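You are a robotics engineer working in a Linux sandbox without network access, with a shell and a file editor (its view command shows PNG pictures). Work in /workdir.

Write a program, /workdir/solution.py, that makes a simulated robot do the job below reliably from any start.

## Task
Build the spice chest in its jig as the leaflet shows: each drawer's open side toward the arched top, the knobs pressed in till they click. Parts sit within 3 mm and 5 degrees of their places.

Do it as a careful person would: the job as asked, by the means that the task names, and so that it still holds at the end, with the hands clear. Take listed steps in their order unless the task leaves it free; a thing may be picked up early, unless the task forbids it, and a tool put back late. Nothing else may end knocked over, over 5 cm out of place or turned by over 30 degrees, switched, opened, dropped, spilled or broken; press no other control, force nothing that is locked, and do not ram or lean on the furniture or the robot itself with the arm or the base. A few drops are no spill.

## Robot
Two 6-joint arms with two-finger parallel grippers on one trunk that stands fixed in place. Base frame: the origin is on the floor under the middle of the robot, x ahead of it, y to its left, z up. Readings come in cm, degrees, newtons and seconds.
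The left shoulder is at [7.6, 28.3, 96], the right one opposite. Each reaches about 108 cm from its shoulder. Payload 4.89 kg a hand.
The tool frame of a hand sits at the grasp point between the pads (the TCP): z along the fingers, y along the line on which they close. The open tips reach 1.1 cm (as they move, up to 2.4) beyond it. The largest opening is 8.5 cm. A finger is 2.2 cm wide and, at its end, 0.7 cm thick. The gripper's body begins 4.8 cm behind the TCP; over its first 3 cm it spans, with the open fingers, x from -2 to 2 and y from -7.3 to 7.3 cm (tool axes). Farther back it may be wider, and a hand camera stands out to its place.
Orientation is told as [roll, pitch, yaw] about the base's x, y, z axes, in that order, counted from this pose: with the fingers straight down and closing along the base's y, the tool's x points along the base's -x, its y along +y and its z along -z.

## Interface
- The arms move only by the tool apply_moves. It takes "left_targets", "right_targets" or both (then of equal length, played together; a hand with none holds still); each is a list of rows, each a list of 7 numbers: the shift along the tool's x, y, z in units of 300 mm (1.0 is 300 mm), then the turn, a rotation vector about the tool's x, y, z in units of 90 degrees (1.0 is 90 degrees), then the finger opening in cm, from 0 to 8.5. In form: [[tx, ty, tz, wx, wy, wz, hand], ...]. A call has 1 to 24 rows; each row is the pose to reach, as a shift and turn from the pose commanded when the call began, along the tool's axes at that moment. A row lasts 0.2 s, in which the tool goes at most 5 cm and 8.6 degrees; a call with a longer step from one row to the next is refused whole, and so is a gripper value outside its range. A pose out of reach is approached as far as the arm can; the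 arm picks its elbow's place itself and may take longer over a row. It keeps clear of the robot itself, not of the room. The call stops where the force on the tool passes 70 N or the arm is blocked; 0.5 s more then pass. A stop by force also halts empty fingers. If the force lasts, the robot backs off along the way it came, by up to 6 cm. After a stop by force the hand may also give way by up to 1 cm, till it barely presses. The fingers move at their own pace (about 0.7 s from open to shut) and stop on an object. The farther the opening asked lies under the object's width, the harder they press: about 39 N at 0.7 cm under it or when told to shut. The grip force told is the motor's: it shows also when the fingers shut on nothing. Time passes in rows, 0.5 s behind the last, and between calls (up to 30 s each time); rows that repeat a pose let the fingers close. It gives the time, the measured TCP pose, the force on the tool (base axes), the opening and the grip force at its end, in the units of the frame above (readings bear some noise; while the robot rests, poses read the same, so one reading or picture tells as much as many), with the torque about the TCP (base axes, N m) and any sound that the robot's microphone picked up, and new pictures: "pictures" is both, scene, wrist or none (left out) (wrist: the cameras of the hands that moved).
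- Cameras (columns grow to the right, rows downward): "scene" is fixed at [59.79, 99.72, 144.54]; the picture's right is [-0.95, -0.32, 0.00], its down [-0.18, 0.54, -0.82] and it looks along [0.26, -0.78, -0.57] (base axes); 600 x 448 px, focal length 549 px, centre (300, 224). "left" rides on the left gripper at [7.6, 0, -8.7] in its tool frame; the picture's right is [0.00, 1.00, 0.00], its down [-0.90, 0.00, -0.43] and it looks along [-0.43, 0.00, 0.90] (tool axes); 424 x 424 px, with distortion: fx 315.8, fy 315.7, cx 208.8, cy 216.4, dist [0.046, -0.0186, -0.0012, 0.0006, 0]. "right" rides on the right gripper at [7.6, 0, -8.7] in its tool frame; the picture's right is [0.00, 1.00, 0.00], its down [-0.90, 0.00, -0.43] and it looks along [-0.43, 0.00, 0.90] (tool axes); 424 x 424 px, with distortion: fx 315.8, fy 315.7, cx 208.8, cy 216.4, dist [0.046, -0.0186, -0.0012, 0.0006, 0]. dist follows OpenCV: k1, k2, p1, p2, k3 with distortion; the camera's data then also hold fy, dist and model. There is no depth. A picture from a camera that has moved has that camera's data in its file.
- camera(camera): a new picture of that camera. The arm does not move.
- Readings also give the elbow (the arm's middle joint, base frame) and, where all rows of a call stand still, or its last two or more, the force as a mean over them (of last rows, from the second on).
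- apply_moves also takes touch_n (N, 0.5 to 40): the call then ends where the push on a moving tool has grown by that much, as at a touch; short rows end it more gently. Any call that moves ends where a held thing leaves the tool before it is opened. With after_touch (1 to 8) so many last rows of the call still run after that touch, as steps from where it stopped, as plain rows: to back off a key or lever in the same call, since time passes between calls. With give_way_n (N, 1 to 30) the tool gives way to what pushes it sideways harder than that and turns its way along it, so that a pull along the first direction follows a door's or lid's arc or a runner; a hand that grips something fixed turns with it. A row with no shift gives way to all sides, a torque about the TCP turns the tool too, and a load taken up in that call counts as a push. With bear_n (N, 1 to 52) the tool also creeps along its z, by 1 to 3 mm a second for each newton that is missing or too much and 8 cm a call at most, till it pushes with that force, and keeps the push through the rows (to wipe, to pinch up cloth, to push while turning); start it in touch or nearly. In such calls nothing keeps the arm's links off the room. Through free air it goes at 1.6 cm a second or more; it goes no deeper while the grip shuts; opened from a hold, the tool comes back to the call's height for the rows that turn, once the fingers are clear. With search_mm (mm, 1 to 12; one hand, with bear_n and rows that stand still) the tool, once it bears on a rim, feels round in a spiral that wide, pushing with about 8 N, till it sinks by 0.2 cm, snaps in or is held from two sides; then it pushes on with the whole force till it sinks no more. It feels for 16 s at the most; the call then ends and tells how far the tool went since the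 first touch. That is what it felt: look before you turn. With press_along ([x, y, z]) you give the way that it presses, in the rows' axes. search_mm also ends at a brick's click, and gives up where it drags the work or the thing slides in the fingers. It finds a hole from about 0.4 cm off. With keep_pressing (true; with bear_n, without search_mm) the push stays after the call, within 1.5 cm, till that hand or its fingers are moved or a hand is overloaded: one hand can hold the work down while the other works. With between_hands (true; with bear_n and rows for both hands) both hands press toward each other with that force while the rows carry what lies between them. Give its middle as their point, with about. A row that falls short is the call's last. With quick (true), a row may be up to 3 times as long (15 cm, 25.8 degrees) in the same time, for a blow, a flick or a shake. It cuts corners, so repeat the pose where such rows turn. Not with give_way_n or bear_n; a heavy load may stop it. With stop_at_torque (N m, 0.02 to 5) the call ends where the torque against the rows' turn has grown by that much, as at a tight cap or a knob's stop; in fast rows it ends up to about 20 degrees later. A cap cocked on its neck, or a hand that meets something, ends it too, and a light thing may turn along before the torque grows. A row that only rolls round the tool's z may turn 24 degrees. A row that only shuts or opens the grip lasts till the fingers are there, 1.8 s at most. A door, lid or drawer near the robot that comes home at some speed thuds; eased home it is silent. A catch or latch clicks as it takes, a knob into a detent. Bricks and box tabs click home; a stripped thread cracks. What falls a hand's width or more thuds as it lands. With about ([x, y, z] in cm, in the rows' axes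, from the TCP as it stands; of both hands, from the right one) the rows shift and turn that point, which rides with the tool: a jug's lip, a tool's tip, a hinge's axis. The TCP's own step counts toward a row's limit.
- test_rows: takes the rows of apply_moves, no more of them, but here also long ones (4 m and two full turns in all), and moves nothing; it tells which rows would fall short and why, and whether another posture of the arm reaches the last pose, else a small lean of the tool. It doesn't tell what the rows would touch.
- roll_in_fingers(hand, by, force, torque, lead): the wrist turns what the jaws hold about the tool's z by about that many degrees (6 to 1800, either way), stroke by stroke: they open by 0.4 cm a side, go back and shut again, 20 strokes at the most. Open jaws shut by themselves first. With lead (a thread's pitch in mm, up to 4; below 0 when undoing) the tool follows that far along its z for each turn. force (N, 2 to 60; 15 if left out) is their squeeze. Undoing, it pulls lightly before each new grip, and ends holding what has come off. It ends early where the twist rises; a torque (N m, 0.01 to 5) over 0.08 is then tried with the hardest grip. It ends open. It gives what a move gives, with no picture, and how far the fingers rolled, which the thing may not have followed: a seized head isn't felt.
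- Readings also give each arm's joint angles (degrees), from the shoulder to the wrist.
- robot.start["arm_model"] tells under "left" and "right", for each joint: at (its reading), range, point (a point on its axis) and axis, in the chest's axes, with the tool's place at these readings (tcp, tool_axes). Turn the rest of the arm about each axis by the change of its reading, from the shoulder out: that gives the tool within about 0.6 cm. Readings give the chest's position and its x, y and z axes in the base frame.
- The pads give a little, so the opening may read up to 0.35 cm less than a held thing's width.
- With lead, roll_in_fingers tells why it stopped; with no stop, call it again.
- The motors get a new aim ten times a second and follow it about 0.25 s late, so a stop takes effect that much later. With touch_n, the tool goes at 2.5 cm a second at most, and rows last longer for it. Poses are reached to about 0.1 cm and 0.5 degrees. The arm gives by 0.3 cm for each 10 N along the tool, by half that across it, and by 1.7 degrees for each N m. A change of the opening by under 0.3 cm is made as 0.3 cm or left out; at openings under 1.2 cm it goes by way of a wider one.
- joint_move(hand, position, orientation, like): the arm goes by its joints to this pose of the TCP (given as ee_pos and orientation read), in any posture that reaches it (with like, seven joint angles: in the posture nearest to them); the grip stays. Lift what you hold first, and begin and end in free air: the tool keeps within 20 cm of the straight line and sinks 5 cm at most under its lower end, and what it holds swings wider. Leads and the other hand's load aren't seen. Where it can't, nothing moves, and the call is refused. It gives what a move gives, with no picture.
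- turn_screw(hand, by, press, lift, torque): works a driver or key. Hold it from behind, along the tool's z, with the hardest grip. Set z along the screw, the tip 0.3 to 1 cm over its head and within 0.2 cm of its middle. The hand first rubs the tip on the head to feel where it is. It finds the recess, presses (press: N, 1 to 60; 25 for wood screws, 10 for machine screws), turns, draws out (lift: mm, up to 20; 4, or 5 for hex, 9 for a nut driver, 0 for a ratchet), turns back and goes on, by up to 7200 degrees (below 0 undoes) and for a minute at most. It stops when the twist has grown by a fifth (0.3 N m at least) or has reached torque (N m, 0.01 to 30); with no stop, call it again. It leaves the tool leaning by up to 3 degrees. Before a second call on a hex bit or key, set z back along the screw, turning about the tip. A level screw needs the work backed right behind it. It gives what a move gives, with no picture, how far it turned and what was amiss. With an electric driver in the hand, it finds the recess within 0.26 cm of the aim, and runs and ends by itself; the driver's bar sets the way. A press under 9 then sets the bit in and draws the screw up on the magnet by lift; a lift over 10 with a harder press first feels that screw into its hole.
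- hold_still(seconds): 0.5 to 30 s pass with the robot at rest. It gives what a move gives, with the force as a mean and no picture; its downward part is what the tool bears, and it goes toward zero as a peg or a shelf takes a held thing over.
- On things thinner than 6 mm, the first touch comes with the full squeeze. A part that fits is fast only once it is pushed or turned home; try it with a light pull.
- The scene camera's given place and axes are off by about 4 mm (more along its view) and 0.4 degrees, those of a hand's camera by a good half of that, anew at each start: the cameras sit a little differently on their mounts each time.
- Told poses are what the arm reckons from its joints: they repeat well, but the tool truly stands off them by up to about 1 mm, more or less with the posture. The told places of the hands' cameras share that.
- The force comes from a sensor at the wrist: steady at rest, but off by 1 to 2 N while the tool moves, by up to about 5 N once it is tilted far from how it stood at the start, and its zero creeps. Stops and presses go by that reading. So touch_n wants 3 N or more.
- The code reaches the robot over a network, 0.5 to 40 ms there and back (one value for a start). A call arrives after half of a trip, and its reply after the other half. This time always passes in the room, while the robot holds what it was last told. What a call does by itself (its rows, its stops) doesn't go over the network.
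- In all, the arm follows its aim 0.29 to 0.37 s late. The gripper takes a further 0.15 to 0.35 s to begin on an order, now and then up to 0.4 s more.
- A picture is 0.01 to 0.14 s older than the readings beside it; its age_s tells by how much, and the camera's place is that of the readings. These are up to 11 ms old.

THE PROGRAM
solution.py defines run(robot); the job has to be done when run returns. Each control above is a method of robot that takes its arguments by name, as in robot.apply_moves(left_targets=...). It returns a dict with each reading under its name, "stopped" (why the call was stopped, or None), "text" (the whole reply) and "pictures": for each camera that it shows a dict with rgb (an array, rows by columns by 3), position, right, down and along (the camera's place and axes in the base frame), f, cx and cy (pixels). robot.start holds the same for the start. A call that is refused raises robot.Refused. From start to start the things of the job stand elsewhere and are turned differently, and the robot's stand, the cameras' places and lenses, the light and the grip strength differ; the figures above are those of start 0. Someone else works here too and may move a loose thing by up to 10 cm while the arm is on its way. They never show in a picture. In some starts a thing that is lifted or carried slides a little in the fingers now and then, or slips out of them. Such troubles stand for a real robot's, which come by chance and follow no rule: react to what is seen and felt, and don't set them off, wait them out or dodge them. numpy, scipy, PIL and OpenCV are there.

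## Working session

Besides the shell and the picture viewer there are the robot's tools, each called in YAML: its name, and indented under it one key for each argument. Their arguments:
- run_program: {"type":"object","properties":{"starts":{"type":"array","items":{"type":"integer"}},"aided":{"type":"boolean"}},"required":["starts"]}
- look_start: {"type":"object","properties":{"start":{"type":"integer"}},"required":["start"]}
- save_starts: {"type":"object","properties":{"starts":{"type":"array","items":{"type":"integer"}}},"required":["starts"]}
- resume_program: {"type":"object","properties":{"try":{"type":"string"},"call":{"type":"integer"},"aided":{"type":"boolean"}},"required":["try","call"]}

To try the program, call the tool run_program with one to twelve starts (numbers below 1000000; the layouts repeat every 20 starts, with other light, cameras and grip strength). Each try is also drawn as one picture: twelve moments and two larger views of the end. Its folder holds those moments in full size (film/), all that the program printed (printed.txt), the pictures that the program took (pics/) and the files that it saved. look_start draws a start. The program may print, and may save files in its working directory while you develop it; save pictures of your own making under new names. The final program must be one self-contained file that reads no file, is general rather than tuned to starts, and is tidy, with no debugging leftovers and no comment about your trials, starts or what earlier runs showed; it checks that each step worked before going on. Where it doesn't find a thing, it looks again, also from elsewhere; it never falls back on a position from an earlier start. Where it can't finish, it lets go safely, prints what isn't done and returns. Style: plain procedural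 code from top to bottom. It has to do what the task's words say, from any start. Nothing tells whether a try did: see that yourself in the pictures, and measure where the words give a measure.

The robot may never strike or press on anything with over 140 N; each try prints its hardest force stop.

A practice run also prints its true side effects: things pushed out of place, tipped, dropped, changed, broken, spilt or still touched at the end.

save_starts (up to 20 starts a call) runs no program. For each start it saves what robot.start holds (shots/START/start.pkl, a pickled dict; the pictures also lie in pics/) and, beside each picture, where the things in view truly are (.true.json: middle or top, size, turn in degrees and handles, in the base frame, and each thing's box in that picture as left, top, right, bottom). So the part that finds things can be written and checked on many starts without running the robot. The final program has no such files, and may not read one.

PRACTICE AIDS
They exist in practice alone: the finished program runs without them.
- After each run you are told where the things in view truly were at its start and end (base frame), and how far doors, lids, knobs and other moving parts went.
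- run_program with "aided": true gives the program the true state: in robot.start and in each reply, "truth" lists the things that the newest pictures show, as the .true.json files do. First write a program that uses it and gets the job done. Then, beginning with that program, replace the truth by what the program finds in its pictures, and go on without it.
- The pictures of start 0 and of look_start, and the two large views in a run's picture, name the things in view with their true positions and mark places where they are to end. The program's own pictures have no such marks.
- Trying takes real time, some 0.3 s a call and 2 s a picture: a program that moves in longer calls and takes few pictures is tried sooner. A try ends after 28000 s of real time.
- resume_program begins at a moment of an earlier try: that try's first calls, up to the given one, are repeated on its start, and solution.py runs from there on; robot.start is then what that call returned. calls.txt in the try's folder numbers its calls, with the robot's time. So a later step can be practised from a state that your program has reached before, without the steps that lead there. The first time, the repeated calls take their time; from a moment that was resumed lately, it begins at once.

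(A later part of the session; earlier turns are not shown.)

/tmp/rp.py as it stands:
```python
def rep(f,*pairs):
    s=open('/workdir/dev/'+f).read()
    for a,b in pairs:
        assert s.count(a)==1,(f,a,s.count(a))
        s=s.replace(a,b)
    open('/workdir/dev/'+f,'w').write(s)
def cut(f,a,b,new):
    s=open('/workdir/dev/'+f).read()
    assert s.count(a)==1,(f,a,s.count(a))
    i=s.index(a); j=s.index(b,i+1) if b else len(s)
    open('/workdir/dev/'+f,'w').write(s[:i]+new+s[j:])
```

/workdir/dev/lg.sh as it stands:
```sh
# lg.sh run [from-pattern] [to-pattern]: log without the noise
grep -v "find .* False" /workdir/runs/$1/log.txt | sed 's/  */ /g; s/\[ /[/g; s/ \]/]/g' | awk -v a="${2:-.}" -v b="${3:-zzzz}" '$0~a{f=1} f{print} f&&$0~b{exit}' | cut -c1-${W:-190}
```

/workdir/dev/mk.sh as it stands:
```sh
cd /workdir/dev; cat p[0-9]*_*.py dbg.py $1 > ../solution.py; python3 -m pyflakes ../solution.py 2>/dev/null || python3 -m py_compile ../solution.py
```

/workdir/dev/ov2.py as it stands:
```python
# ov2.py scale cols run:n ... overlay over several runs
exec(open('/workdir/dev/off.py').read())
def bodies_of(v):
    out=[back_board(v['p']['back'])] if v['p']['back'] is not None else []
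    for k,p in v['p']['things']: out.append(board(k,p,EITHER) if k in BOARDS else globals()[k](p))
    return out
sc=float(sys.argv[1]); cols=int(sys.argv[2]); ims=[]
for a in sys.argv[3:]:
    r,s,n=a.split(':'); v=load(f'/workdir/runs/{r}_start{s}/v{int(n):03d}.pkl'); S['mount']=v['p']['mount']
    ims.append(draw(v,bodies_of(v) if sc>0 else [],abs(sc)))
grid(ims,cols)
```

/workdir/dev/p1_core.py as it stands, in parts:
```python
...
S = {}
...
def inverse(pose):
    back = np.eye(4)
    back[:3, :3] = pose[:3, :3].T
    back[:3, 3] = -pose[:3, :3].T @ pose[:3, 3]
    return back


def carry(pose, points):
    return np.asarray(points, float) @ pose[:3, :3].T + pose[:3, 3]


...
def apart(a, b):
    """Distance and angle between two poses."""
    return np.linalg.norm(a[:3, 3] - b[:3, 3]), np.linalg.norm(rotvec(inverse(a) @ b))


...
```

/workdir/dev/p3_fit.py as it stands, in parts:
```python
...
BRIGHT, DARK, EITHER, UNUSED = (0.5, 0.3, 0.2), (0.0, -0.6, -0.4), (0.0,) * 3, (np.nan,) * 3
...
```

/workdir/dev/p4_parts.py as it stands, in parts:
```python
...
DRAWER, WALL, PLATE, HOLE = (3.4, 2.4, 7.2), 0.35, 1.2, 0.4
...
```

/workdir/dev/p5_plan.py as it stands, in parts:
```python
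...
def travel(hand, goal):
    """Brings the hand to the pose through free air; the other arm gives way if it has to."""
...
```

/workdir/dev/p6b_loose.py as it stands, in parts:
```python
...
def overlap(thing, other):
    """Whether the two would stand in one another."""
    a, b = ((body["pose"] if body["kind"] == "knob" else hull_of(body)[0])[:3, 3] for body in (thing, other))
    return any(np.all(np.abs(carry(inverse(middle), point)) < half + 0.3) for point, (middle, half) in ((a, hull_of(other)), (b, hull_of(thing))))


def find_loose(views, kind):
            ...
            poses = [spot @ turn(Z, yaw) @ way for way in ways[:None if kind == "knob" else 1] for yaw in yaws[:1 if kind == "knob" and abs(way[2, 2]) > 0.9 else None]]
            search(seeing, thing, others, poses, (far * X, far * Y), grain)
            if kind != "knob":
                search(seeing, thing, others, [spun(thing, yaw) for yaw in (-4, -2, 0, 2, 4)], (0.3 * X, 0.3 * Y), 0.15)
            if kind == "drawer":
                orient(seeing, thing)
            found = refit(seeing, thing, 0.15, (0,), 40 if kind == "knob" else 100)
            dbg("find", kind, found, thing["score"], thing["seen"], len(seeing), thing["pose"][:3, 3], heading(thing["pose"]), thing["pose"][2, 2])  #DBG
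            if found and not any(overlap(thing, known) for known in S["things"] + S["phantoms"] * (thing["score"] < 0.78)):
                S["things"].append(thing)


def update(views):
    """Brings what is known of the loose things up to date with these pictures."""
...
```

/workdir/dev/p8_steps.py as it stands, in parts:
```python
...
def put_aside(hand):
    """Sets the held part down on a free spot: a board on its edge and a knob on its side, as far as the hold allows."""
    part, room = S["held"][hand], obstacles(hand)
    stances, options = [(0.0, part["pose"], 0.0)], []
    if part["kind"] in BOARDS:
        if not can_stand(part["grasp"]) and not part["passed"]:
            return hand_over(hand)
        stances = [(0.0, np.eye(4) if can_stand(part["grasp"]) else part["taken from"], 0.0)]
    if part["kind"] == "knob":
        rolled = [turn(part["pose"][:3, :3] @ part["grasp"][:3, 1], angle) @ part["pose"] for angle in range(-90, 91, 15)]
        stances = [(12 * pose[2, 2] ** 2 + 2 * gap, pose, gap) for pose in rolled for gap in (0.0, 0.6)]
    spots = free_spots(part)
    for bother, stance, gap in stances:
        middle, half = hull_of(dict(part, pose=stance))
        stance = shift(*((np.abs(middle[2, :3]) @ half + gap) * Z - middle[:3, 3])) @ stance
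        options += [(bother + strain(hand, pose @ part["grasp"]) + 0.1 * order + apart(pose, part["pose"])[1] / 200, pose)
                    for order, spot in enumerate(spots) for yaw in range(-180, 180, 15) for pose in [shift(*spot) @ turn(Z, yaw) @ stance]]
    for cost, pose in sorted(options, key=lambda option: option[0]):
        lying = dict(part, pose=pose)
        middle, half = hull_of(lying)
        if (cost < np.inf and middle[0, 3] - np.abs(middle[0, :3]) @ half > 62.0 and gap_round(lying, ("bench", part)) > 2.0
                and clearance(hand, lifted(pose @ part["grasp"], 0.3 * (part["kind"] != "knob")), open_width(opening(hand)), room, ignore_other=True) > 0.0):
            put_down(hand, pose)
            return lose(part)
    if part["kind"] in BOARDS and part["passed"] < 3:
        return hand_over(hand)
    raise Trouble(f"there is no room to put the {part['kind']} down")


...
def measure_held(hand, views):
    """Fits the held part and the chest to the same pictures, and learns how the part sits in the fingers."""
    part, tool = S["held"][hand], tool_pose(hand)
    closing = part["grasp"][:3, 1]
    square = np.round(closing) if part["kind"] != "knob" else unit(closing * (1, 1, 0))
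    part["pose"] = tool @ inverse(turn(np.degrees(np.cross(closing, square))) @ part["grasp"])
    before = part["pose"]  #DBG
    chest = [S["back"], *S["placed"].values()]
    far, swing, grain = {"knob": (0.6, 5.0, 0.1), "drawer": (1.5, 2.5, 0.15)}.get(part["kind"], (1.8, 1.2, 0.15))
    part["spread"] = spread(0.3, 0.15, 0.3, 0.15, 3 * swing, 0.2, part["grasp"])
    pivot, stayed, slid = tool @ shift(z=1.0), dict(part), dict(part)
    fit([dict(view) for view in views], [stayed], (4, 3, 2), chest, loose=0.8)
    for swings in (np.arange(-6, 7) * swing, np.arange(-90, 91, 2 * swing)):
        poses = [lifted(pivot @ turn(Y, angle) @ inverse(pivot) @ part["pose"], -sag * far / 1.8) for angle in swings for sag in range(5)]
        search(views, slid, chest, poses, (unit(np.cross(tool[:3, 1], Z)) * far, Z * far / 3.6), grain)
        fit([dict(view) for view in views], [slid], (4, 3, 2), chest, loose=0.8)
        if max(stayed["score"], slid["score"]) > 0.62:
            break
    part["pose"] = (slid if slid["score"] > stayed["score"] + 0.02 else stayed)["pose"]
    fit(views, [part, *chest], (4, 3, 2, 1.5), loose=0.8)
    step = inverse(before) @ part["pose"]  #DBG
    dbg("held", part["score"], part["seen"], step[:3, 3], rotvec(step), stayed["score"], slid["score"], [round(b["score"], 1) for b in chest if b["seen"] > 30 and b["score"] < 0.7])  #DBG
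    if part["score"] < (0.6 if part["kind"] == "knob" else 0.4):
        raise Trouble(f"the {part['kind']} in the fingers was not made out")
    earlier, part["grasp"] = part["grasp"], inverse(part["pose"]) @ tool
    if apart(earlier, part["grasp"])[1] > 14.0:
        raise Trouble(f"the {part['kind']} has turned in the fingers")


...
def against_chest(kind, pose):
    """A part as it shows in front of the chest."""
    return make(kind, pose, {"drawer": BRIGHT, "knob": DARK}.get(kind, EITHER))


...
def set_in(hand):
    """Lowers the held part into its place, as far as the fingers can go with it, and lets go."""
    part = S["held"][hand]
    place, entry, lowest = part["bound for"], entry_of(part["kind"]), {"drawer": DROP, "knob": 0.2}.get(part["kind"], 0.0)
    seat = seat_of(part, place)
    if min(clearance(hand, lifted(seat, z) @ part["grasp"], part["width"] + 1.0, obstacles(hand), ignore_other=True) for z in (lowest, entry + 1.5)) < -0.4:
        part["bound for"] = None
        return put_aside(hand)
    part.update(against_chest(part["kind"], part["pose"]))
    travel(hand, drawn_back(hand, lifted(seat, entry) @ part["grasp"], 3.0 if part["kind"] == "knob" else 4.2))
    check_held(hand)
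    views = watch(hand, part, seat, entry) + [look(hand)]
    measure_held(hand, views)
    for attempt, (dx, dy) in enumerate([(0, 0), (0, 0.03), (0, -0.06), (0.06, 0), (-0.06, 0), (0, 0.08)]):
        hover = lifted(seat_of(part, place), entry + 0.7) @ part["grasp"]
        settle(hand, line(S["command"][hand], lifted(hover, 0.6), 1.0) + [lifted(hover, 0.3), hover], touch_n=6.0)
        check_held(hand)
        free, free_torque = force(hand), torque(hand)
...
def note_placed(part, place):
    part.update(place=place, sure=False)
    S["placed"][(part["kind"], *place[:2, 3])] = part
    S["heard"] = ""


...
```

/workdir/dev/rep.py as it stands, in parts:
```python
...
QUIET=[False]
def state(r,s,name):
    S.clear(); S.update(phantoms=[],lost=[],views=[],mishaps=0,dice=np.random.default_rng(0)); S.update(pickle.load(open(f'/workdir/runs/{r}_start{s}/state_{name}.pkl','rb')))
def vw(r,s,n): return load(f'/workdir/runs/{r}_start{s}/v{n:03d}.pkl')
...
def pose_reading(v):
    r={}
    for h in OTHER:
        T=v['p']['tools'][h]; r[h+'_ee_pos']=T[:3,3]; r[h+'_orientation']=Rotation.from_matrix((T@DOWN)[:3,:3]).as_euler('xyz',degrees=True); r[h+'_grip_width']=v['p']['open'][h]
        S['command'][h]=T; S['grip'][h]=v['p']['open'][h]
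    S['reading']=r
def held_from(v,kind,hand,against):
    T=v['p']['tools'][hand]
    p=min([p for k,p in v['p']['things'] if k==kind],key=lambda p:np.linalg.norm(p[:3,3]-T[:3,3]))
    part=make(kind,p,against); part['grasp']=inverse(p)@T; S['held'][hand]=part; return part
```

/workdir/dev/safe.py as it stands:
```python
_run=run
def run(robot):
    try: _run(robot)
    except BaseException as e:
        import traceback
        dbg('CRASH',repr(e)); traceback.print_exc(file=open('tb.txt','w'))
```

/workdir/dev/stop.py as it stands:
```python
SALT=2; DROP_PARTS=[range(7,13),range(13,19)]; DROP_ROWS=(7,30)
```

```bash
cd /workdir/dev; python3 - <<'E'
exec(open('/tmp/rp.py').read())
rep('p6b_loose.py',('''            if found and not any(overlap(thing, known) for known in S["things"] + S["phantoms"] * (thing["score"] < 0.78)):
''','''            taken = S["things"] + (S["phantoms"] if found and thing["score"] < 0.78 else [])
            if found and not any(overlap(thing, known) for known in taken):
'''))
E
python3 /tmp/t17.py | grep -v False; grep -n '\* (' p*_*.py | grep -v '^p1\|^p3' | grep '\] \* (\|places \* (' 
```

```text
['state_lost6.pkl', 'state_lost8.pkl', 'state_lost7.pkl', 'state_lost10.pkl', 'state_lost12.pkl', 'state_lost9.pkl', 'state_lost1.pkl', 'state_lost3.pkl', 'state_lost5.pkl', 'state_lost11.pkl', 'state_lost2.pkl', 'state_lost4.pkl']
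(223, 224, 225)
find knob True 0.90 213.00 3 [ 89.731 -20.84   74.98 ] -82.86 -0.81
1.6
(226,)
find knob True 0.85 80.00 1 [ 89.634 -20.841  74.912] -91.55 -0.79
0.6
(226, 227)
find knob True 0.67 182.00 2 [ 89.796 -20.804  74.952] -84.85 -0.79
0.9
(232,)
find knob True 0.88 103.00 1 [ 89.797 -20.764  75.041] 86.32 0.34
0.7
(232, 233)
find knob True 0.91 186.00 2 [ 89.788 -20.767  74.928] -81.54 -0.79
0.9
(237, 238)
find knob True 0.91 171.00 2 [ 89.639 -20.784  74.957] -86.69 -0.79
1.2
pairing ((20.00))
pairing ((20.00))
plan rough knob right [ 89.639 -20.784  74.957] 1.52 2.05
   take right aside [ 0.1  0.3 -2. ] w 2.046446784442408 tilt 8
   put [ 72.6 -24.3  75.8] knob tilt 113.0 tool tilt 38.0
5.2
pairing ((20.00))
pairing ((20.00))
plan rough knob right [ 70.  -17.   74.7] 0.83 1.94
   take right aside [-0.   0.7 -1.9] w 1.9399999999999997 tilt 8
   put [ 73.7 -24.8  75.1] knob tilt 135.0 tool tilt 53.0
8.6
p2_vision.py:53:    return (image[i, j] * (1 - b) + image[i, j + 1] * b) * (1 - a) + (image[i + 1, j] * (1 - b) + image[i + 1, j + 1] * b) * a
p4_parts.py:71:            edges += [edge((at, -half, 0), (at, half, 0), Z, -end * X, BRIGHT, EITHER, 0.2)] * (z == 0)
p6b_loose.py:109:        level = np.mean(cuts, 0, np.float32) * cuts[0] * (points[..., 0] > 60)
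p9_run.py:8:    for place in places * (due == kind):
p9_run.py:20:    middle = hull_of(part)[0][:3, 3] * (1, 1, 0) + (BENCH + 3.0) * Z
```

```bash
cd /workdir/dev; sed -i 's/for pose in rolled for gap in (0.0, 0.6)\]/for pose in rolled for gap in (0.0, 0.6, 1.2)]/; s/stances = \[(12 \* pose\[2, 2\] \*\* 2 + 2 \* gap/stances = [(12 * pose[2, 2] ** 2 + gap/' p8_steps.py; python3 /tmp/t17.py | tail -12; W=150 sh lg.sh 030_start91 "CHECKPOINT 9" "CHECKPOINT 11" | grep -v "CHECKPOINT\|pairing\|find" | head -30
```

```text
pairing ((20.00))
pairing ((20.00))
plan rough knob right [ 89.639 -20.784  74.957] 1.52 2.05
   take right aside [ 0.1  0.3 -2. ] w 2.046446784442408 tilt 8
   put [ 72.6 -24.3  75.8] knob tilt 113.0 tool tilt 38.0
5.3
pairing ((20.00))
pairing ((20.00))
plan rough knob right [ 70.  -17.   74.7] 0.83 1.94
   take right aside [-0.   0.7 -1.9] w 1.9399999999999997 tilt 8
   put [ 66.7 -19.7  76.3] knob tilt 120.0 tool tilt 52.0
9.1
659s p107 gone knob [70.73 -11.28 74.95] 0.18 100.00
659s p107 plan drawer right [67.69 -3.88 81.19] tilt 7.38 7.50 camera up -0.13 6.80 via None [2.85 -7.7]
670s p108 before pick drawer right 0.85 186.00 [-0.11 0.01 0.01] [0.32 0.14 0.19]
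675s p108 gripped 6.78 [0.13 0.06 0.45] [-0.04 -0.04 0.02] [-0. 0. 0.01]
681s p108 lifted None 6.78 [0.64 0.14 -0.34]
690s p110 held 0.71 312.00 [0.01 0.15 0.09] [0.33 -0.01 -0.29] 0.71 0.71 ()
693s p112 held 0.78 307.00 [-0.01 0. 0.] [0.02 0.03 -0.24] 0.78 0.78 ()
693s p112 aim off [-0.03 0.02 -0.06] [-0.05 0.02 -0.15] seat [2.85 -7.8 7.2]
697s p112 probe 0 None [-0.74 0.39 0.37] -0.09 [-0.02 0.04 -0.] [-0.05 0.02 -0.15]
699s p114 held 0.79 231.00 [0.02 0.03 -0.01] [-0.05 0.1 -0.2] 0.79 0.79 ()
699s p114 inside False [0.04 0. -0.06] [-0.1 0.08 -0.11] [-0.79 0.09 0.33]
704s p114 down False [0.03 0.07 3.09] [-1.02 0.47 0.21] [0.01 -0.15 0.]
708s p116 PLACED drawer [2.85 -7.7] 1.00 104.00 [0.09 0.03 0.] [0.07 -0.01 0.04]
713s p117 plan drawer right [99.6 -35.92 81.21] tilt 22.63 22.50 camera up -0.38 6.80 via None [2.85 7.7]
718s p118 before pick drawer right 1.00 186.00 [0.01 -0.01 -0.02] [0.04 -0.17 0.11]
724s p118 gripped 6.78 [1.7 -0.56 0.] [0.08 0.22 0.09] [-0.04 -0.03 -0.01]
730s p118 lifted None 6.78 [1.71 -0.02 -1.51]
743s p120 held 0.40 288.00 [0. 0.02 0.06] [0.18 0. 0.01] 0.41 0.35 ()
743s p120 TROUBLE the drawer in the fingers was not made out None
751s p122 held 0.43 288.00 [0.02 0.03 0.06] [0.12 0.01 0.03] 0.43 0.34 ()
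756s p124 held 0.52 286.00 [-0.03 -0. -0.02] [-0.08 0. 0.01] 0.52 0.52 (0.60)
756s p124 aim off [-0.01 0.01 -0.04] [0.13 0.08 -0.02] seat [2.85 7.61 7.2]
761s p124 probe 0 None [-0.28 0.32 -0.02] -0.12 [-0.02 0.05 -0.08] [0.13 0.08 -0.02]
763s p126 held 0.52 155.00 [-0. 1.67 -4.58] [-90.38 -0.09 -0.1] 0.48 0.55 (0.30 0.50)
763s p126 TROUBLE the drawer has turned in the fingers None
777s p126 put down False [89.66 -33.99 80.17] [-0. -0.01 0.24] [2.32 -0.64 2.08]
793s p129 PLACED drawer [2.85 7.7] 0.00 0.00 [0.1 -0.15 0.] [-0. -0. -0.05]
793s p129 PLACED drawer [-2.85 0.] 1.00 1.00 [0.1 0.09 4.8] [-0.09 -0. -0.09]
793s p129 PLACED drawer [-2.85 -7.7] 0.42 50.00 [0.09 0.06 7.09] [-0.1 -0. -0.08]
793s p129 fallen drawer 0.92 616.00 [89.96 -33.98 77.63] [-0. -0. 1.] -90.07
```

```bash
cd /workdir/dev; python3 ov2.py 1 2 030:91:123 030:91:124 030:91:125 030:91:126
```

```text
(no output)
```

View /tmp/a.png

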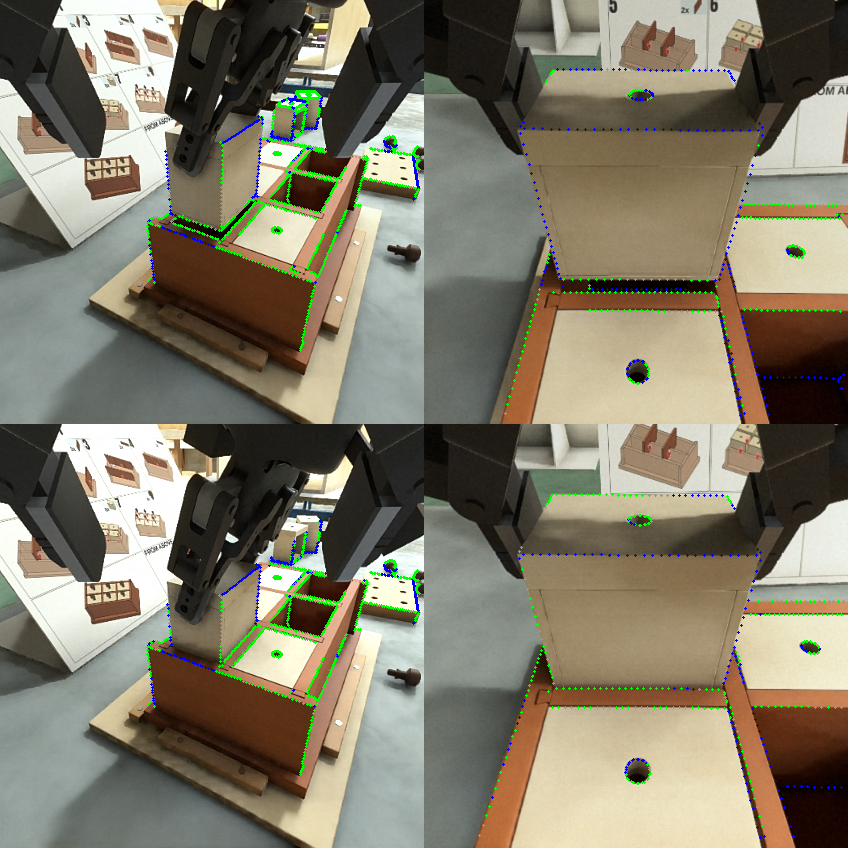

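```bash
cd /workdir/dev; cat > /tmp/t18.py <<'E'
exec(open('/workdir/dev/rep.py').read())
import re
QUIET[0]=True
def variant(kind,pose,mode):
    p=against_chest(kind,pose)
    if mode==1: p['edges'][p['edges'][:,2]>0.5-DRAWER[2],12:]=0
    if mode==2: p['edges'][:,12:]=0
    return p
res=[]
for s in (83,90,91,92,94,95,98,99):
    r='030'; kind=None; done=0; k=0
    for l in open(f'/workdir/runs/{r}_start{s}/log.txt'):
        w=l.split()
        if w[2]=='plan': kind=w[3]; hand=w[4]
        if w[2]=='CHECKPOINT' and w[3].isdigit(): done=w[3]
        if w[2]=='held' and kind=='drawer':
            k+=1
            if k%2 and s!=91: continue
            n=int(w[1][1:]); out=[]
            for mode in (0,1,2):
                state(r,s,done); vs=[vw(r,s,n-1),vw(r,s,n)]; pose_reading(vs[1]); S['mount']=vs[1]['p']['mount']
                part=held_from(vs[1],'drawer',hand,BRIGHT); part.update(variant('drawer',part['pose'],mode))
                try: measure_held(hand,vs)
                except Trouble as t: pass
                out.append((part['score'],inverse(S['back']['pose'])@part['pose']))
            bottom=[carry(o[1],(0,0,-7.2)) for o in out]
            res.append([s,n,out[0][0],out[1][0],out[2][0],np.linalg.norm(bottom[1]-bottom[0]),np.linalg.norm(bottom[2]-bottom[0]),apart(out[0][1],out[1][1])[1]])
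res=np.array(res); np.set_printoptions(precision=2,suppress=True)
print(len(res)); print(np.percentile(res[:,2:],[0,10,50,90,100],axis=0)); print(res[np.argsort(res[:,2])[:6]]); print(res[np.argsort(-res[:,5])[:5]])
E
time python3 /tmp/t18.py
```

```text
81
[[ 0.4   0.55  0.55  0.    0.    0.01]
 [ 0.59  0.84  0.91  0.    0.    0.02]
 [ 0.76  0.94  0.96  0.01  0.01  0.07]
 [ 0.85  0.98  0.99  0.03  0.03  0.43]
 [ 0.92  1.    1.    6.12  6.12 90.37]]
[[ 91.   120.     0.4    0.83   0.96   0.04   0.04   0.14]
 [ 94.   137.     0.42   0.55   0.55   0.     0.     0.01]
 [ 91.   122.     0.43   0.82   0.94   0.04   0.04   0.18]
 [ 91.   126.     0.49   0.99   0.99   6.12   6.12  90.37]
 [ 91.   124.     0.52   0.97   0.99   0.02   0.02   0.16]
 [ 99.   135.     0.54   0.81   0.93   0.06   0.07   0.86]]
[[ 91.   126.     0.49   0.99   0.99   6.12   6.12  90.37]
 [ 99.   139.     0.56   0.9    0.9    0.08   0.08   0.97]
 [ 99.   135.     0.54   0.81   0.93   0.06   0.07   0.86]
 [ 91.   122.     0.43   0.82   0.94   0.04   0.04   0.18]
 [ 99.   119.     0.74   0.93   0.93   0.04   0.04   0.39]]
real	3m56.759s
user	3m50.964s
sys	0m0.514s
```

```bash
cd /workdir/dev; grep -B6 -A5 " p137 held" /workdir/runs/030_start94/log.txt | cut -c1-150 | sed 's/  */ /g'; cat > /tmp/e3.py <<'E'
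exec(open('/tmp/rp.py').read())
rep('p8_steps.py',
('''    far, swing, grain = {"knob": (0.6, 5.0, 0.1), "drawer": (1.5, 2.5, 0.15)}.get(part["kind"], (1.8, 1.2, 0.15))''',
'''    far, swing, grain, good = {"knob": (0.6, 5.0, 0.1, 0.62), "drawer": (1.5, 2.5, 0.15, 0.72)}.get(part["kind"], (1.8, 1.2, 0.15, 0.62))'''),
('''slid["score"]) > 0.62:''','''slid["score"]) > good:'''),
('''    part["pose"] = (slid if slid["score"] > stayed["score"] + 0.02 else stayed)["pose"]''',
'''    part["pose"] = (slid if slid["score"] > stayed["score"] + 0.02 + apart(slid["pose"], part["pose"])[1] / 900 else stayed)["pose"]'''),
('''    part.update(against_chest(part["kind"], part["pose"]))
    travel(''','''    part.update((in_any_light if part["kind"] == "drawer" else against_chest)(part["kind"], part["pose"]))
    travel('''),
('''    part.update(place=place, sure=False)
''','''    part.update(against_chest(part["kind"], part["pose"]), place=place, sure=False)
'''))
E
python3 /tmp/e3.py; grep -h FINAL /workdir/runs/030*/log.txt | awk '{k=$4; if(!(k in mn)||$5<mn[k])mn[k]=$5; if($7>d[k])d[k]=$7; if(!(k in sn)||$6<sn[k])sn[k]=$6} END{for(k in mn)print k,"min score",mn[k],"min seen",sn[k],"max dist",d[k]}'
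```

```text
754s p134 pairing ((20.00 20.00) (20.00 3.00))
754s p134 plan drawer right [107.07 -36.56 81.2 ] tilt 30.22 30.00 camera up -0.50 4.80 via None [-2.85 -7.7 ]
760s p135 before pick drawer right 0.99 176.00 [ 0.06 -0.04 -0.01] [-0.2 -0. 0.1]
766s p135 gripped 4.79 [-0.72 0.94 1.78] [-0.09 0.07 -0.04] [-0.08 -0.05 -0.01]
772s p135 lifted None 4.79 [-0.56 1.52 -0.13]
776s p136 held 0.78 161.00 [-0.07 0.12 0.02] [-0.11 -0.23 0.16] 0.53 0.53 ()
780s p137 held 0.86 161.00 [0.01 0. 0.01] [-0.08 0.12 0.22] 0.86 0.86 ()
780s p137 aim off [ 0.02 -0.02 0. ] [0. 0.08 0.29] seat [-2.83 -7.78 7.2 ]
784s p137 probe 0 None [-0.31 -0.76 -0.38] 0.08 [ 0.08 -0. -0.03] [0. 0.08 0.29]
785s p138 held 0.86 138.00 [-0.03 0.03 0.02] [-0.08 0.07 0.14] 0.86 0.86 ()
785s p138 inside False [ 0.02 -0.04 0.04] [0. 0.15 0.21] [-0.42 -0.65 -1.09]
790s p138 down False [ 0.03 -0.02 3.07] [-0.68 0.34 -0.89] [-0.19 -0.05 0.04]
end min score 0.59 min seen 184.00 max dist 0.17
side min score 0.81 min seen 172.00 max dist 0.11
divider min score 0.00 min seen 0.00 max dist 0.14
shelf min score 0.48 min seen 119.00 max dist 0.12
knob min score 0.88 min seen 112.00 max dist 0.13
drawer min score 0.00 min seen 0.00 max dist 0.09
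```

```bash
cd /workdir/dev; echo "SALT=3; DROP_PARTS=[range(0,7),range(7,13),range(13,19)]; DROP_ROWS=(7,30)" > stop.py; sh mk.sh "drop.py stop.py safe.py"; rm -rf /workdir/runs/00* /workdir/runs/01*
```

```text
(no output)
```

run_program:
  starts: [80,81,82,84,85,86,87,88,89,93]

```text
start 80: the program ran to its end; ended at 369 s after 148 calls; force stops 0; side effects: none; picture: runs/031_start80/film.png
truly, at the start (base frame, cm): divider middle [76.2, 45.2, 78.4], turned -69.0 degrees; side board middle [79.8, 46.6, 78.7], turned -69.0 degrees; divider middle [83.5, 48.0, 78.4], turned 111.0 degrees; side board middle [87.1, 49.4, 78.7], turned 111.0 degrees; end board middle [90.7, 50.8, 78.4], turned -69.0 degrees; notched shelf board middle [94.4, 52.2, 78.4], turned -69.0 degrees; end board middle [98.0, 53.6, 78.4], turned 111.0 degrees; spice drawer middle [69.7, 2.1, 77.6], turned -48.0 degrees; spice drawer middle [81.7, -9.2, 77.6], turned 122.0 degrees; spice drawer middle [94.8, -32.5, 77.6], turned 13.0 degrees; spice drawer middle [91.3, -8.4, 77.6], turned -106.0 degrees; spice drawer middle [92.3, -18.0, 77.6], turned -168.0 degrees; spice drawer middle [81.7, -24.4, 77.6], turned 4.0 degrees; turned knob middle [98.1, -7.4, 75.0], turned 179.0 degrees; turned knob middle [63.6, 18.9, 75.0], turned 148.0 degrees; turned knob middle [104.2, -7.6, 75.0], turned 173.0 degrees
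truly, at the end (base frame, cm): divider middle [76.2, 45.2, 78.4], turned -69.0 degrees; side board middle [85.0, 4.3, 79.5], turned 0.0 degrees; divider middle [83.5, 48.0, 78.4], turned 111.0 degrees; side board middle [85.0, 27.6, 79.6], turned -180.0 degrees; end board middle [79.2, 15.9, 79.9], turned -90.0 degrees; notched shelf board middle [83.5, 18.7, 80.7], turned -89.0 degrees; end board middle [90.8, 16.0, 79.9], turned 90.0 degrees; spice drawer middle [69.7, 2.1, 77.6], turned -48.0 degrees; spice drawer middle [81.7, -9.2, 77.6], turned 122.0 degrees; spice drawer middle [94.8, -32.5, 77.6], turned 13.0 degrees; spice drawer middle [91.3, -8.4, 77.6], turned -106.0 degrees; spice drawer middle [92.3, -18.0, 77.6], turned -168.0 degrees; spice drawer middle [81.7, -24.4, 77.6], turned 4.0 degrees; turned knob middle [98.1, -7.4, 75.0], turned 179.0 degrees; turned knob middle [63.6, 18.9, 75.0], turned 148.0 degrees; turned knob middle [104.2, -7.6, 75.0], turned 173.0 degrees
The spice chest is not finished: the shelf cannot be taken as it lies.
Not in place: 1 of 1 (shelf).
Not in place: 2 of 2 (divider).
Not in place: 6 of 6 (drawer).
Not in place: 6 of 6 (knob).

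start 81: the program ran to its end; ended at 1756 s after 711 calls; force stops 0; side effects: none; picture: runs/031_start81/film.png
truly, at the start (base frame, cm): divider middle [76.4, 34.7, 78.4], turned -74.0 degrees; side board middle [80.2, 35.8, 78.7], turned -74.0 degrees; divider middle [83.9, 36.9, 78.4], turned 106.0 degrees; side board middle [87.6, 38.0, 78.7], turned 106.0 degrees; end board middle [91.4, 39.1, 78.4], turned -74.0 degrees; notched shelf board middle [95.1, 40.2, 78.4], turned -74.0 degrees; end board middle [98.9, 41.3, 78.4], turned 106.0 degrees; spice drawer middle [79.6, -12.4, 77.6], turned -178.0 degrees; spice drawer middle [92.0, -14.9, 77.6], turned -163.0 degrees; spice drawer middle [107.3, -43.5, 77.6], turned -180.0 degrees; spice drawer middle [101.4, -26.1, 77.6], turned 177.0 degrees; spice drawer middle [70.5, -40.1, 77.6], turned -158.0 degrees; spice drawer middle [81.2, -47.3, 77.6], turned -173.0 degrees; turned knob middle [90.2, -26.8, 75.0], turned -62.0 degrees; turned knob middle [92.2, -22.8, 75.0], turned -2.0 degrees; turned knob middle [87.7, -37.1, 75.0], turned -95.0 degrees
truly, at the end (base frame, cm): divider middle [85.0, 9.8, 79.9], turned 0.0 degrees; side board middle [85.0, -5.7, 79.5], turned 0.0 degrees; divider middle [85.0, 2.1, 79.9], turned 180.0 degrees; side board middle [85.0, 17.6, 79.5], turned 180.0 degrees; end board middle [79.2, 6.0, 79.9], turned -90.0 degrees; notched shelf board middle [85.0, 5.9, 79.9], turned -90.0 degrees; end board middle [90.8, 5.9, 79.9], turned 90.0 degrees; spice drawer middle [87.9, 13.6, 79.9], turned -90.0 degrees; spice drawer middle [82.2, 6.0, 79.9], turned -90.0 degrees; spice drawer middle [82.2, 13.7, 79.9], turned -90.0 degrees;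 spice drawer middle [82.2, -1.7, 79.9], turned -90.0 degrees; spice drawer middle [87.9, 5.9, 79.9], turned -90.0 degrees; spice drawer middle [87.9, -1.7, 79.9], turned -90.0 degrees; turned knob middle [87.9, 5.9, 84.2], turned -163.0 degrees; turned knob middle [87.9, 13.6, 84.2], turned 68.0 degrees; turned knob middle [87.9, -1.7, 84.2], turned -157.0 degrees
The spice chest is built.

start 82: the program ran to its end; ended at 3140 s after 1216 calls; force stops 0; side effects: none; picture: runs/031_start82/film.png
truly, at the start (base frame, cm): divider middle [71.1, 31.5, 78.4], turned -63.0 degrees; side board middle [74.6, 33.3, 78.7], turned -63.0 degrees; divider middle [78.0, 35.1, 78.4], turned 117.0 degrees; side board middle [81.5, 36.8, 78.7], turned 117.0 degrees; end board middle [85.0, 38.6, 78.4], turned -63.0 degrees; notched shelf board middle [88.4, 40.4, 78.4], turned -63.0 degrees; end board middle [91.9, 42.2, 78.4], turned 117.0 degrees; spice drawer middle [79.8, -48.6, 77.6], turned 35.0 degrees; spice drawer middle [110.0, -33.1, 77.6], turned -138.0 degrees; spice drawer middle [84.1, -38.0, 77.6], turned -57.0 degrees; spice drawer middle [67.4, -6.2, 77.6], turned 46.0 degrees; spice drawer middle [84.4, -24.6, 77.6], turned -93.0 degrees; spice drawer middle [94.5, -51.1, 77.6], turned -95.0 degrees; turned knob middle [98.8, -29.0, 75.0], turned 29.0 degrees; turned knob middle [87.8, -48.6, 75.0], turned -177.0 degrees; turned knob middle [70.4, -18.2, 75.0], turned 109.0 degrees
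truly, at the end (base frame, cm): divider middle [85.1, 4.8, 79.9], turned 0.0 degrees; side board middle [85.1, -10.7, 79.5], turned 0.0 degrees; divider middle [85.1, -2.9, 79.9], turned 180.0 degrees; side board middle [85.1, 12.6, 79.5], turned -180.0 degrees; end board middle [79.3, 1.0, 79.9], turned -90.0 degrees; notched shelf board middle [85.1, 1.0, 79.9], turned -90.0 degrees; end board middle [90.9, 0.9, 79.9], turned 90.0 degrees; spice drawer middle [82.3, -6.7, 79.9], turned -90.0 degrees; spice drawer middle [82.2, 1.0, 79.9], turned -90.0 degrees; spice drawer middle [87.9, 8.6, 79.9], turned -90.0 degrees; spice drawer middle [87.9, -6.7, 79.9], turned -90.0 degrees; spice drawer middle [82.3, 8.6, 79.9], turned -90.0 degrees; spice drawer middle [87.9, 1.0, 79.9], turned -90.0 degrees; turned knob middle [82.2, 1.0, 84.2], turned -75.0 degrees; turned knob middle [87.9, 1.0, 84.2], turned -169.0 degrees; turned knob middle [87.9, -6.7, 84.2], turned -164.0 degrees
The spice chest is not finished: 42.0 is not a number from 0.5 to 40.
Not in place: 1 of 2 (end).

start 84: the program ran to its end; ended at 2511 s after 864 calls; force stops 0; side effects: none; picture: runs/031_start84/film.png
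truly, at the start (base frame, cm): divider middle [73.8, 38.9, 78.4], turned -95.0 degrees; side board middle [77.6, 38.5, 78.7], turned -95.0 degrees; divider middle [81.5, 38.2, 78.4], turned 85.0 degrees; side board middle [85.4, 37.8, 78.7], turned 85.0 degrees; end board middle [89.3, 37.5, 78.4], turned -95.0 degrees; notched shelf board middle [93.2, 37.1, 78.4], turned -95.0 degrees; end board middle [97.1, 36.8, 78.4], turned 85.0 degrees; spice drawer middle [85.6, -19.2, 77.6], turned 122.0 degrees; spice drawer middle [107.5, -33.1, 77.6], turned -119.0 degrees; spice drawer middle [89.3, -29.2, 77.6], turned -140.0 degrees; spice drawer middle [98.9, -22.0, 77.6], turned 177.0 degrees; spice drawer middle [74.6, -38.3, 77.6], turned -142.0 degrees; spice drawer middle [94.9, -42.3, 77.6], turned 55.0 degrees; turned knob middle [96.9, -14.6, 75.0], turned 156.0 degrees; turned knob middle [85.8, -12.2, 74.8], turned 26.0 degrees; turned knob middle [79.8, -15.1, 74.8], turned -26.0 degrees
truly, at the end (base frame, cm): divider middle [85.0, 2.1, 79.9], turned 180.0 degrees; side board middle [85.0, 17.6, 79.5], turned 180.0 degrees; divider middle [85.0, 9.8, 79.9], turned 0.0 degrees; side board middle [85.0, -5.7, 79.5], turned 0.0 degrees; end board middle [79.2, 6.0, 79.9], turned -90.0 degrees; notched shelf board middle [85.0, 6.0, 79.9], turned -90.0 degrees; end board middle [90.8, 6.0, 79.9], turned 90.0 degrees; spice drawer middle [82.2, 6.0, 79.9], turned -90.0 degrees; spice drawer middle [87.9, 13.6, 79.9], turned -90.0 degrees; spice drawer middle [87.9, 6.0, 79.9], turned -90.0 degrees; spice drawer middle [82.2, 13.7, 79.9], turned -90.0 degrees; spice drawer middle [87.9, -1.7, 79.9], turned -90.0 degrees; spice drawer middle [82.2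, -1.7, 79.9], turned -90.0 degrees; turned knob middle [82.2, 6.0, 84.2], turned -165.0 degrees; turned knob middle [87.9, 13.6, 84.2], turned 43.0 degrees; turned knob middle [87.9, 6.0, 84.2], turned -141.0 degrees
The spice chest is built.

start 85: the program ran to its end; ended at 1754 s after 739 calls; force stops 0; side effects: none; picture: runs/031_start85/film.png
truly, at the start (base frame, cm): divider middle [70.5, 38.7, 78.4], turned -72.0 degrees; side board middle [74.2, 39.9, 78.7], turned -72.0 degrees; divider middle [77.9, 41.1, 78.4], turned 108.0 degrees; side board middle [81.6, 42.3, 78.7], turned 108.0 degrees; end board middle [85.3, 43.6, 78.4], turned -72.0 degrees; notched shelf board middle [89.0, 44.8, 78.4], turned -72.0 degrees; end board middle [92.7, 46.0, 78.4], turned 108.0 degrees; spice drawer middle [91.8, -17.3, 77.6], turned -112.0 degrees; spice drawer middle [86.4, -27.2, 77.6], turned 112.0 degrees; spice drawer middle [87.2, -37.0, 77.6], turned -63.0 degrees; spice drawer middle [100.8, -9.1, 77.6], turned 89.0 degrees; spice drawer middle [97.6, -30.2, 77.6], turned -92.0 degrees; spice drawer middle [101.3, -42.9, 77.6], turned -170.0 degrees; turned knob middle [76.7, -42.4, 75.0], turned -27.0 degrees; turned knob middle [70.7, -15.1, 75.0], turned -139.0 degrees; turned knob middle [62.1, -9.0, 75.6], turned -11.0 degrees
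truly, at the end (base frame, cm): divider middle [85.1, 9.8, 79.9], turned 0.0 degrees; side board middle [85.1, -5.7, 79.5], turned 0.0 degrees; divider middle [85.0, 2.1, 79.9], turned 180.0 degrees; side board middle [85.1, 17.6, 79.5], turned -180.0 degrees; end board middle [79.2, 5.9, 79.9], turned -90.0 degrees; notched shelf board middle [85.1, 5.9, 79.9], turned -90.0 degrees; end board middle [90.9, 6.0, 79.9], turned 90.0 degrees; spice drawer middle [87.9, -1.7, 79.9], turned -90.0 degrees; spice drawer middle [82.2, -1.7, 79.9], turned -90.0 degrees; spice drawer middle [82.3, 5.9, 79.9], turned -90.0 degrees; spice drawer middle [87.9, 13.7, 79.9], turned -90.0 degrees; spice drawer middle [88.0, 6.0, 79.9], turned -90.0 degrees; spice drawer middle [82.2, 13.7, 79.9], turned -90.0 degrees; turned knob middle [82.2, -1.7, 84.2], turned -78.0 degrees; turned knob middle [87.9, -1.7, 84.2], turned -161.0 degrees; turned knob middle [82.3, 5.9, 84.2], turned 1.0 degrees
The spice chest is built.

start 86: the program ran to its end; ended at 314 s after 125 calls; force stops 0; side effects: none; picture: runs/031_start86/film.png
truly, at the start (base frame, cm): divider middle [70.6, 43.1, 78.4], turned -94.0 degrees; side board middle [74.5, 42.8, 78.7], turned -94.0 degrees; divider middle [78.4, 42.5, 78.4], turned 86.0 degrees; side board middle [82.3, 42.2, 78.7], turned 86.0 degrees; end board middle [86.2, 41.9, 78.4], turned -94.0 degrees; notched shelf board middle [90.1, 41.6, 78.4], turned -94.0 degrees; end board middle [94.0, 41.3, 78.4], turned 86.0 degrees; spice drawer middle [70.3, -5.3, 77.6], turned -22.0 degrees; spice drawer middle [80.6, -46.0, 77.6], turned 64.0 degrees; spice drawer middle [85.0, -19.0, 77.6], turned -179.0 degrees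; spice drawer middle [97.4, -22.3, 77.6], turned -86.0 degrees; spice drawer middle [71.5, -41.1, 77.6], turned 94.0 degrees; spice drawer middle [103.0, -34.6, 77.6], turned 50.0 degrees; turned knob middle [73.9, -32.3, 75.0], turned -14.0 degrees; turned knob middle [87.4, -11.6, 74.8], turned -98.0 degrees; turned knob middle [66.5, -31.7, 75.0], turned 85.0 degrees
truly, at the end (base frame, cm): divider middle [70.6, 43.1, 78.4], turned -94.0 degrees; side board middle [85.1, 17.6, 79.5], turned 180.0 degrees; divider middle [78.4, 42.5, 78.4], turned 86.0 degrees; side board middle [85.0, -5.6, 79.5], turned 0.0 degrees; end board middle [82.9, 41.0, 76.7], turned -94.0 degrees; notched shelf board middle [90.1, 41.6, 78.4], turned -94.0 degrees; end board middle [90.9, 6.0, 79.9], turned 90.0 degrees; spice drawer middle [70.3, -5.3, 77.6], turned -22.0 degrees; spice drawer middle [80.6, -46.0, 77.6], turned 64.0 degrees; spice drawer middle [85.0, -19.0, 77.6], turned -179.0 degrees; spice drawer middle [97.4, -22.3, 77.6], turned -86.0 degrees; spice drawer middle [71.5, -41.1, 77.6], turned 94.0 degrees; spice drawer middle [103.0, -34.6, 77.6], turned 50.0 degrees; turned knob middle [87.4, -11.6, 74.8], turned -98.0 degrees; turned knob middle [66.5, -31.7, 75.0], turned 85.0 degrees; turned knob middle [74.0, -16.1, 75.0], turned -22.0 degrees
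The spice chest is not finished: the end cannot be taken as it lies.
Not in place: 1 of 2 (end).
Not in place: 1 of 1 (shelf).
Not in place: 2 of 2 (divider).
Not in place: 6 of 6 (drawer).
Not in place: 6 of 6 (knob).

start 87: the program ran to its end; ended at 281 s after 68 calls; force stops 0; side effects: none; picture: runs/031_start87/film.png
truly, at the start (base frame, cm): divider middle [75.9, 37.5, 78.4], turned -95.0 degrees; side board middle [79.8, 37.2, 78.7], turned -95.0 degrees; divider middle [83.7, 36.8, 78.4], turned 85.0 degrees; side board middle [87.6, 36.5, 78.7], turned 85.0 degrees; end board middle [91.5, 36.2, 78.4], turned -95.0 degrees; notched shelf board middle [95.4, 35.9, 78.4], turned -95.0 degrees; end board middle [99.3, 35.6, 78.4], turned 85.0 degrees; spice drawer middle [79.4, -12.9, 77.6], turned 178.0 degrees; spice drawer middle [78.1, -44.9, 77.6], turned 31.0 degrees; spice drawer middle [88.4, -25.3, 77.6], turned 52.0 degrees; spice drawer middle [96.8, -14.0, 77.6], turned -59.0 degrees; spice drawer middle [88.1, -34.8, 77.6], turned 154.0 degrees; spice drawer middle [106.8, -32.3, 77.6], turned -19.0 degrees; turned knob middle [66.3, -36.8, 75.0], turned 57.0 degrees; turned knob middle [68.2, -28.6, 75.0], turned 71.0 degrees; turned knob middle [62.4, -30.7, 75.0], turned 61.0 degrees
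truly, at the end (base frame, cm): divider middle [75.9, 37.5, 78.4], turned -95.0 degrees; side board middle [86.3, 22.3, 76.0], turned 157.0 degrees; divider middle [83.7, 36.8, 78.4], turned 85.0 degrees; side board middle [87.6, 36.5, 78.7], turned 85.0 degrees; end board middle [91.5, 36.4, 78.4], turned -94.0 degrees; notched shelf board middle [95.4, 35.9, 78.4], turned -95.0 degrees; end board middle [99.3, 35.6, 78.4], turned 85.0 degrees; spice drawer middle [79.4, -12.9, 77.6], turned 178.0 degrees; spice drawer middle [78.1, -44.9, 77.6], turned 31.0 degrees; spice drawer middle [88.4, -25.3, 77.6], turned 52.0 degrees; spice drawer middle [96.8, -14.0, 77.6], turned -59.0 degrees; spice drawer middle [88.1, -34.8, 77.6], turned 154.0 degrees; spice drawer middle [106.8, -32.3, 77.6], turned -19.0 degrees; turned knob middle [66.3, -36.8, 75.0], turned 57.0 degrees; turned knob middle [68.2, -28.6, 75.0], turned 71.0 degrees; turned knob middle [62.4, -30.7, 75.0], turned 61.0 degrees
The spice chest is not finished: the side cannot be taken as it lies.
Not in place: 2 of 2 (side).
Not in place: 2 of 2 (end).
Not in place: 1 of 1 (shelf).
Not in place: 2 of 2 (divider).
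Not in place: 6 of 6 (drawer).
Not in place: 6 of 6 (knob).

start 88: the program ran to its end; ended at 1457 s after 552 calls; force stops 0; side effects: none; picture: runs/031_start88/film.png
truly, at the start (base frame, cm): divider middle [66.2, 37.4, 78.4], turned -67.0 degrees; side board middle [69.8, 38.9, 78.7], turned -67.0 degrees; divider middle [73.4, 40.4, 78.4], turned 113.0 degrees; side board middle [77.0, 41.9, 78.7], turned 113.0 degrees; end board middle [80.6, 43.4, 78.4], turned -67.0 degrees; notched shelf board middle [84.2, 44.9, 78.4], turned -67.0 degrees; end board middle [87.8, 46.4, 78.4], turned 113.0 degrees; spice drawer middle [79.5, -9.1, 77.6], turned 112.0 degrees; spice drawer middle [75.1, -41.4, 77.6], turned -41.0 degrees; spice drawer middle [96.6, -38.6, 77.6], turned 22.0 degrees; spice drawer middle [92.1, -17.4, 77.6], turned -160.0 degrees; spice drawer middle [104.7, -18.6, 77.6], turned 13.0 degrees; spice drawer middle [101.7, -28.8, 77.6], turned -130.0 degrees; turned knob middle [62.2, 8.5, 75.0], turned -116.0 degrees; turned knob middle [72.0, -18.5, 74.8], turned 69.0 degrees; turned knob middle [84.8, -39.3, 75.0], turned 126.0 degrees
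truly, at the end (base frame, cm): divider middle [85.0, 7.1, 79.9], turned 0.0 degrees; side board middle [85.0, -0.7, 79.5], turned 0.0 degrees; divider middle [85.0, 14.8, 79.9], turned -180.0 degrees; side board middle [85.0, 22.7, 79.5], turned -180.0 degrees; end board middle [79.2, 10.9, 79.9], turned -90.0 degrees; notched shelf board middle [85.0, 11.0, 79.9], turned -90.0 degrees; end board middle [90.8, 11.0, 79.9], turned 90.0 degrees; spice drawer middle [87.9, 18.7, 79.9], turned -90.0 degrees; spice drawer middle [87.8, 3.3, 79.9], turned -90.0 degrees; spice drawer middle [82.1, 3.3, 79.9], turned -91.0 degrees; spice drawer middle [82.1, 10.9, 79.9], turned -90.0 degrees; spice drawer middle [114.3, -20.3, 77.6], turned 13.0 degrees; spice drawer middle [82.1, 18.7, 79.9], turned -90.0 degrees; turned knob middle [62.2, 8.5, 75.0], turned -116.0 degrees; turned knob middle [72.0, -18.5, 74.8], turned 69.0 degrees; turned knob middle [84.8, -39.3, 75.0], turned 126.0 degrees
The spice chest is not finished: the drawer cannot be taken as it lies.
Not in place: 1 of 6 (drawer).
Not in place: 6 of 6 (knob).

start 89: the program ran to its end; ended at 3607 s after 1130 calls; force stops 0; side effects: chest drawer1 on the floor; picture: runs/031_start89/film.png
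truly, at the start (base frame, cm): divider middle [65.9, 43.9, 78.4], turned -102.0 degrees; side board middle [69.7, 43.0, 78.7], turned -102.0 degrees; divider middle [73.5, 42.2, 78.4], turned 78.0 degrees; side board middle [77.3, 41.3, 78.7], turned 78.0 degrees; end board middle [81.1, 40.5, 78.4], turned -102.0 degrees; notched shelf board middle [84.9, 39.7, 78.4], turned -102.0 degrees; end board middle [88.7, 38.8, 78.4], turned 78.0 degrees; spice drawer middle [65.1, -5.2, 77.6], turned 179.0 degrees; spice drawer middle [105.6, -42.1, 77.6], turned 165.0 degrees; spice drawer middle [92.2, -25.9, 77.6], turned -175.0 degrees; spice drawer middle [103.0, -26.6, 77.6], turned -73.0 degrees; spice drawer middle [76.9, -39.3, 77.6], turned -28.0 degrees; spice drawer middle [88.9, -43.7, 77.6], turned -147.0 degrees; turned knob middle [75.4, -26.2, 75.0], turned -27.0 degrees; turned knob middle [100.8, -17.5, 75.0], turned 142.0 degrees; turned knob middle [70.9, 6.3, 74.8], turned -29.0 degrees
truly, at the end (base frame, cm): side board middle [85.0, 17.6, 79.5], turned -180.0 degrees; end board middle [79.2, 5.9, 79.9], turned -90.0 degrees; end board middle [90.8, 6.0, 79.9], turned 90.0 degrees; spice drawer middle [87.9, 13.6, 79.9], turned -90.0 degrees; turned knob middle [75.4, -26.2, 75.0], turned -27.0 degrees; turned knob middle [63.9, -21.2, 75.6], turned 165.0 degrees; board stand middle [77.3, 41.4, 75.1], turned -103.0 degrees
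The spice chest is not finished: no drawer is to be seen.
Not in place: 1 of 6 (drawer).
Not in place: 6 of 6 (knob).

start 93: the program ran to its end; ended at 4092 s after 1036 calls; force stops 0; side effects: chest drawer2 on the floor; picture: runs/031_start93/film.png
truly, at the start (base frame, cm): divider middle [77.1, 41.4, 78.4], turned -99.0 degrees; side board middle [80.9, 40.8, 78.7], turned -99.0 degrees; divider middle [84.8, 40.2, 78.4], turned 81.0 degrees; side board middle [88.6, 39.6, 78.7], turned 81.0 degrees; end board middle [92.5, 39.0, 78.4], turned -99.0 degrees; notched shelf board middle [96.3, 38.4, 78.4], turned -99.0 degrees; end board middle [100.2, 37.8, 78.4], turned 81.0 degrees; spice drawer middle [91.8, -20.6, 77.6], turned 155.0 degrees; spice drawer middle [95.7, -28.9, 77.6], turned 179.0 degrees; spice drawer middle [87.4, -33.0, 77.6], turned 91.0 degrees; spice drawer middle [104.9, -31.6, 77.6], turned -121.0 degrees; spice drawer middle [73.9, -42.7, 77.6], turned 64.0 degrees; spice drawer middle [88.0, -44.7, 77.6], turned -5.0 degrees; turned knob middle [68.0, 11.2, 75.0], turned -131.0 degrees; turned knob middle [62.7, -11.6, 75.6], turned -107.0 degrees; turned knob middle [99.2, -18.2, 75.0], turned 56.0 degrees
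truly, at the end (base frame, cm): divider middle [85.0, 2.1, 79.9], turned 180.0 degrees; side board middle [85.0, 17.6, 79.5], turned -180.0 degrees; divider middle [85.0, 9.8, 79.9], turned 0.0 degrees; side board middle [85.0, -5.7, 79.5], turned 0.0 degrees; end board middle [79.2, 5.9, 79.9], turned -90.0 degrees; notched shelf board middle [85.0, 5.9, 79.9], turned -90.0 degrees; end board middle [90.8, 5.9, 79.9], turned 90.0 degrees; spice drawer middle [82.1, 5.9, 79.9], turned -90.0 degrees; spice drawer middle [22.7, 29.8, 2.4], turned -22.0 degrees; spice drawer middle [82.2, 13.6, 79.9], turned -90.0 degrees; spice drawer middle [87.8, 5.9, 79.9], turned -90.0 degrees; spice drawer middle [82.2, -1.7, 79.9], turned -90.0 degrees; spice drawer middle [87.9, -1.8, 79.9], turned -90.0 degrees; turned knob middle [68.3, 11.2, 75.0], turned -38.0 degrees; turned knob middle [62.7, -11.6, 75.6], turned -107.0 degrees; turned knob middle [99.2, -18.2, 75.0], turned 56.0 degrees
The spice chest is not finished: no drawer is to be seen.
Not in place: 1 of 6 (drawer).
Not in place: 6 of 6 (knob).
```

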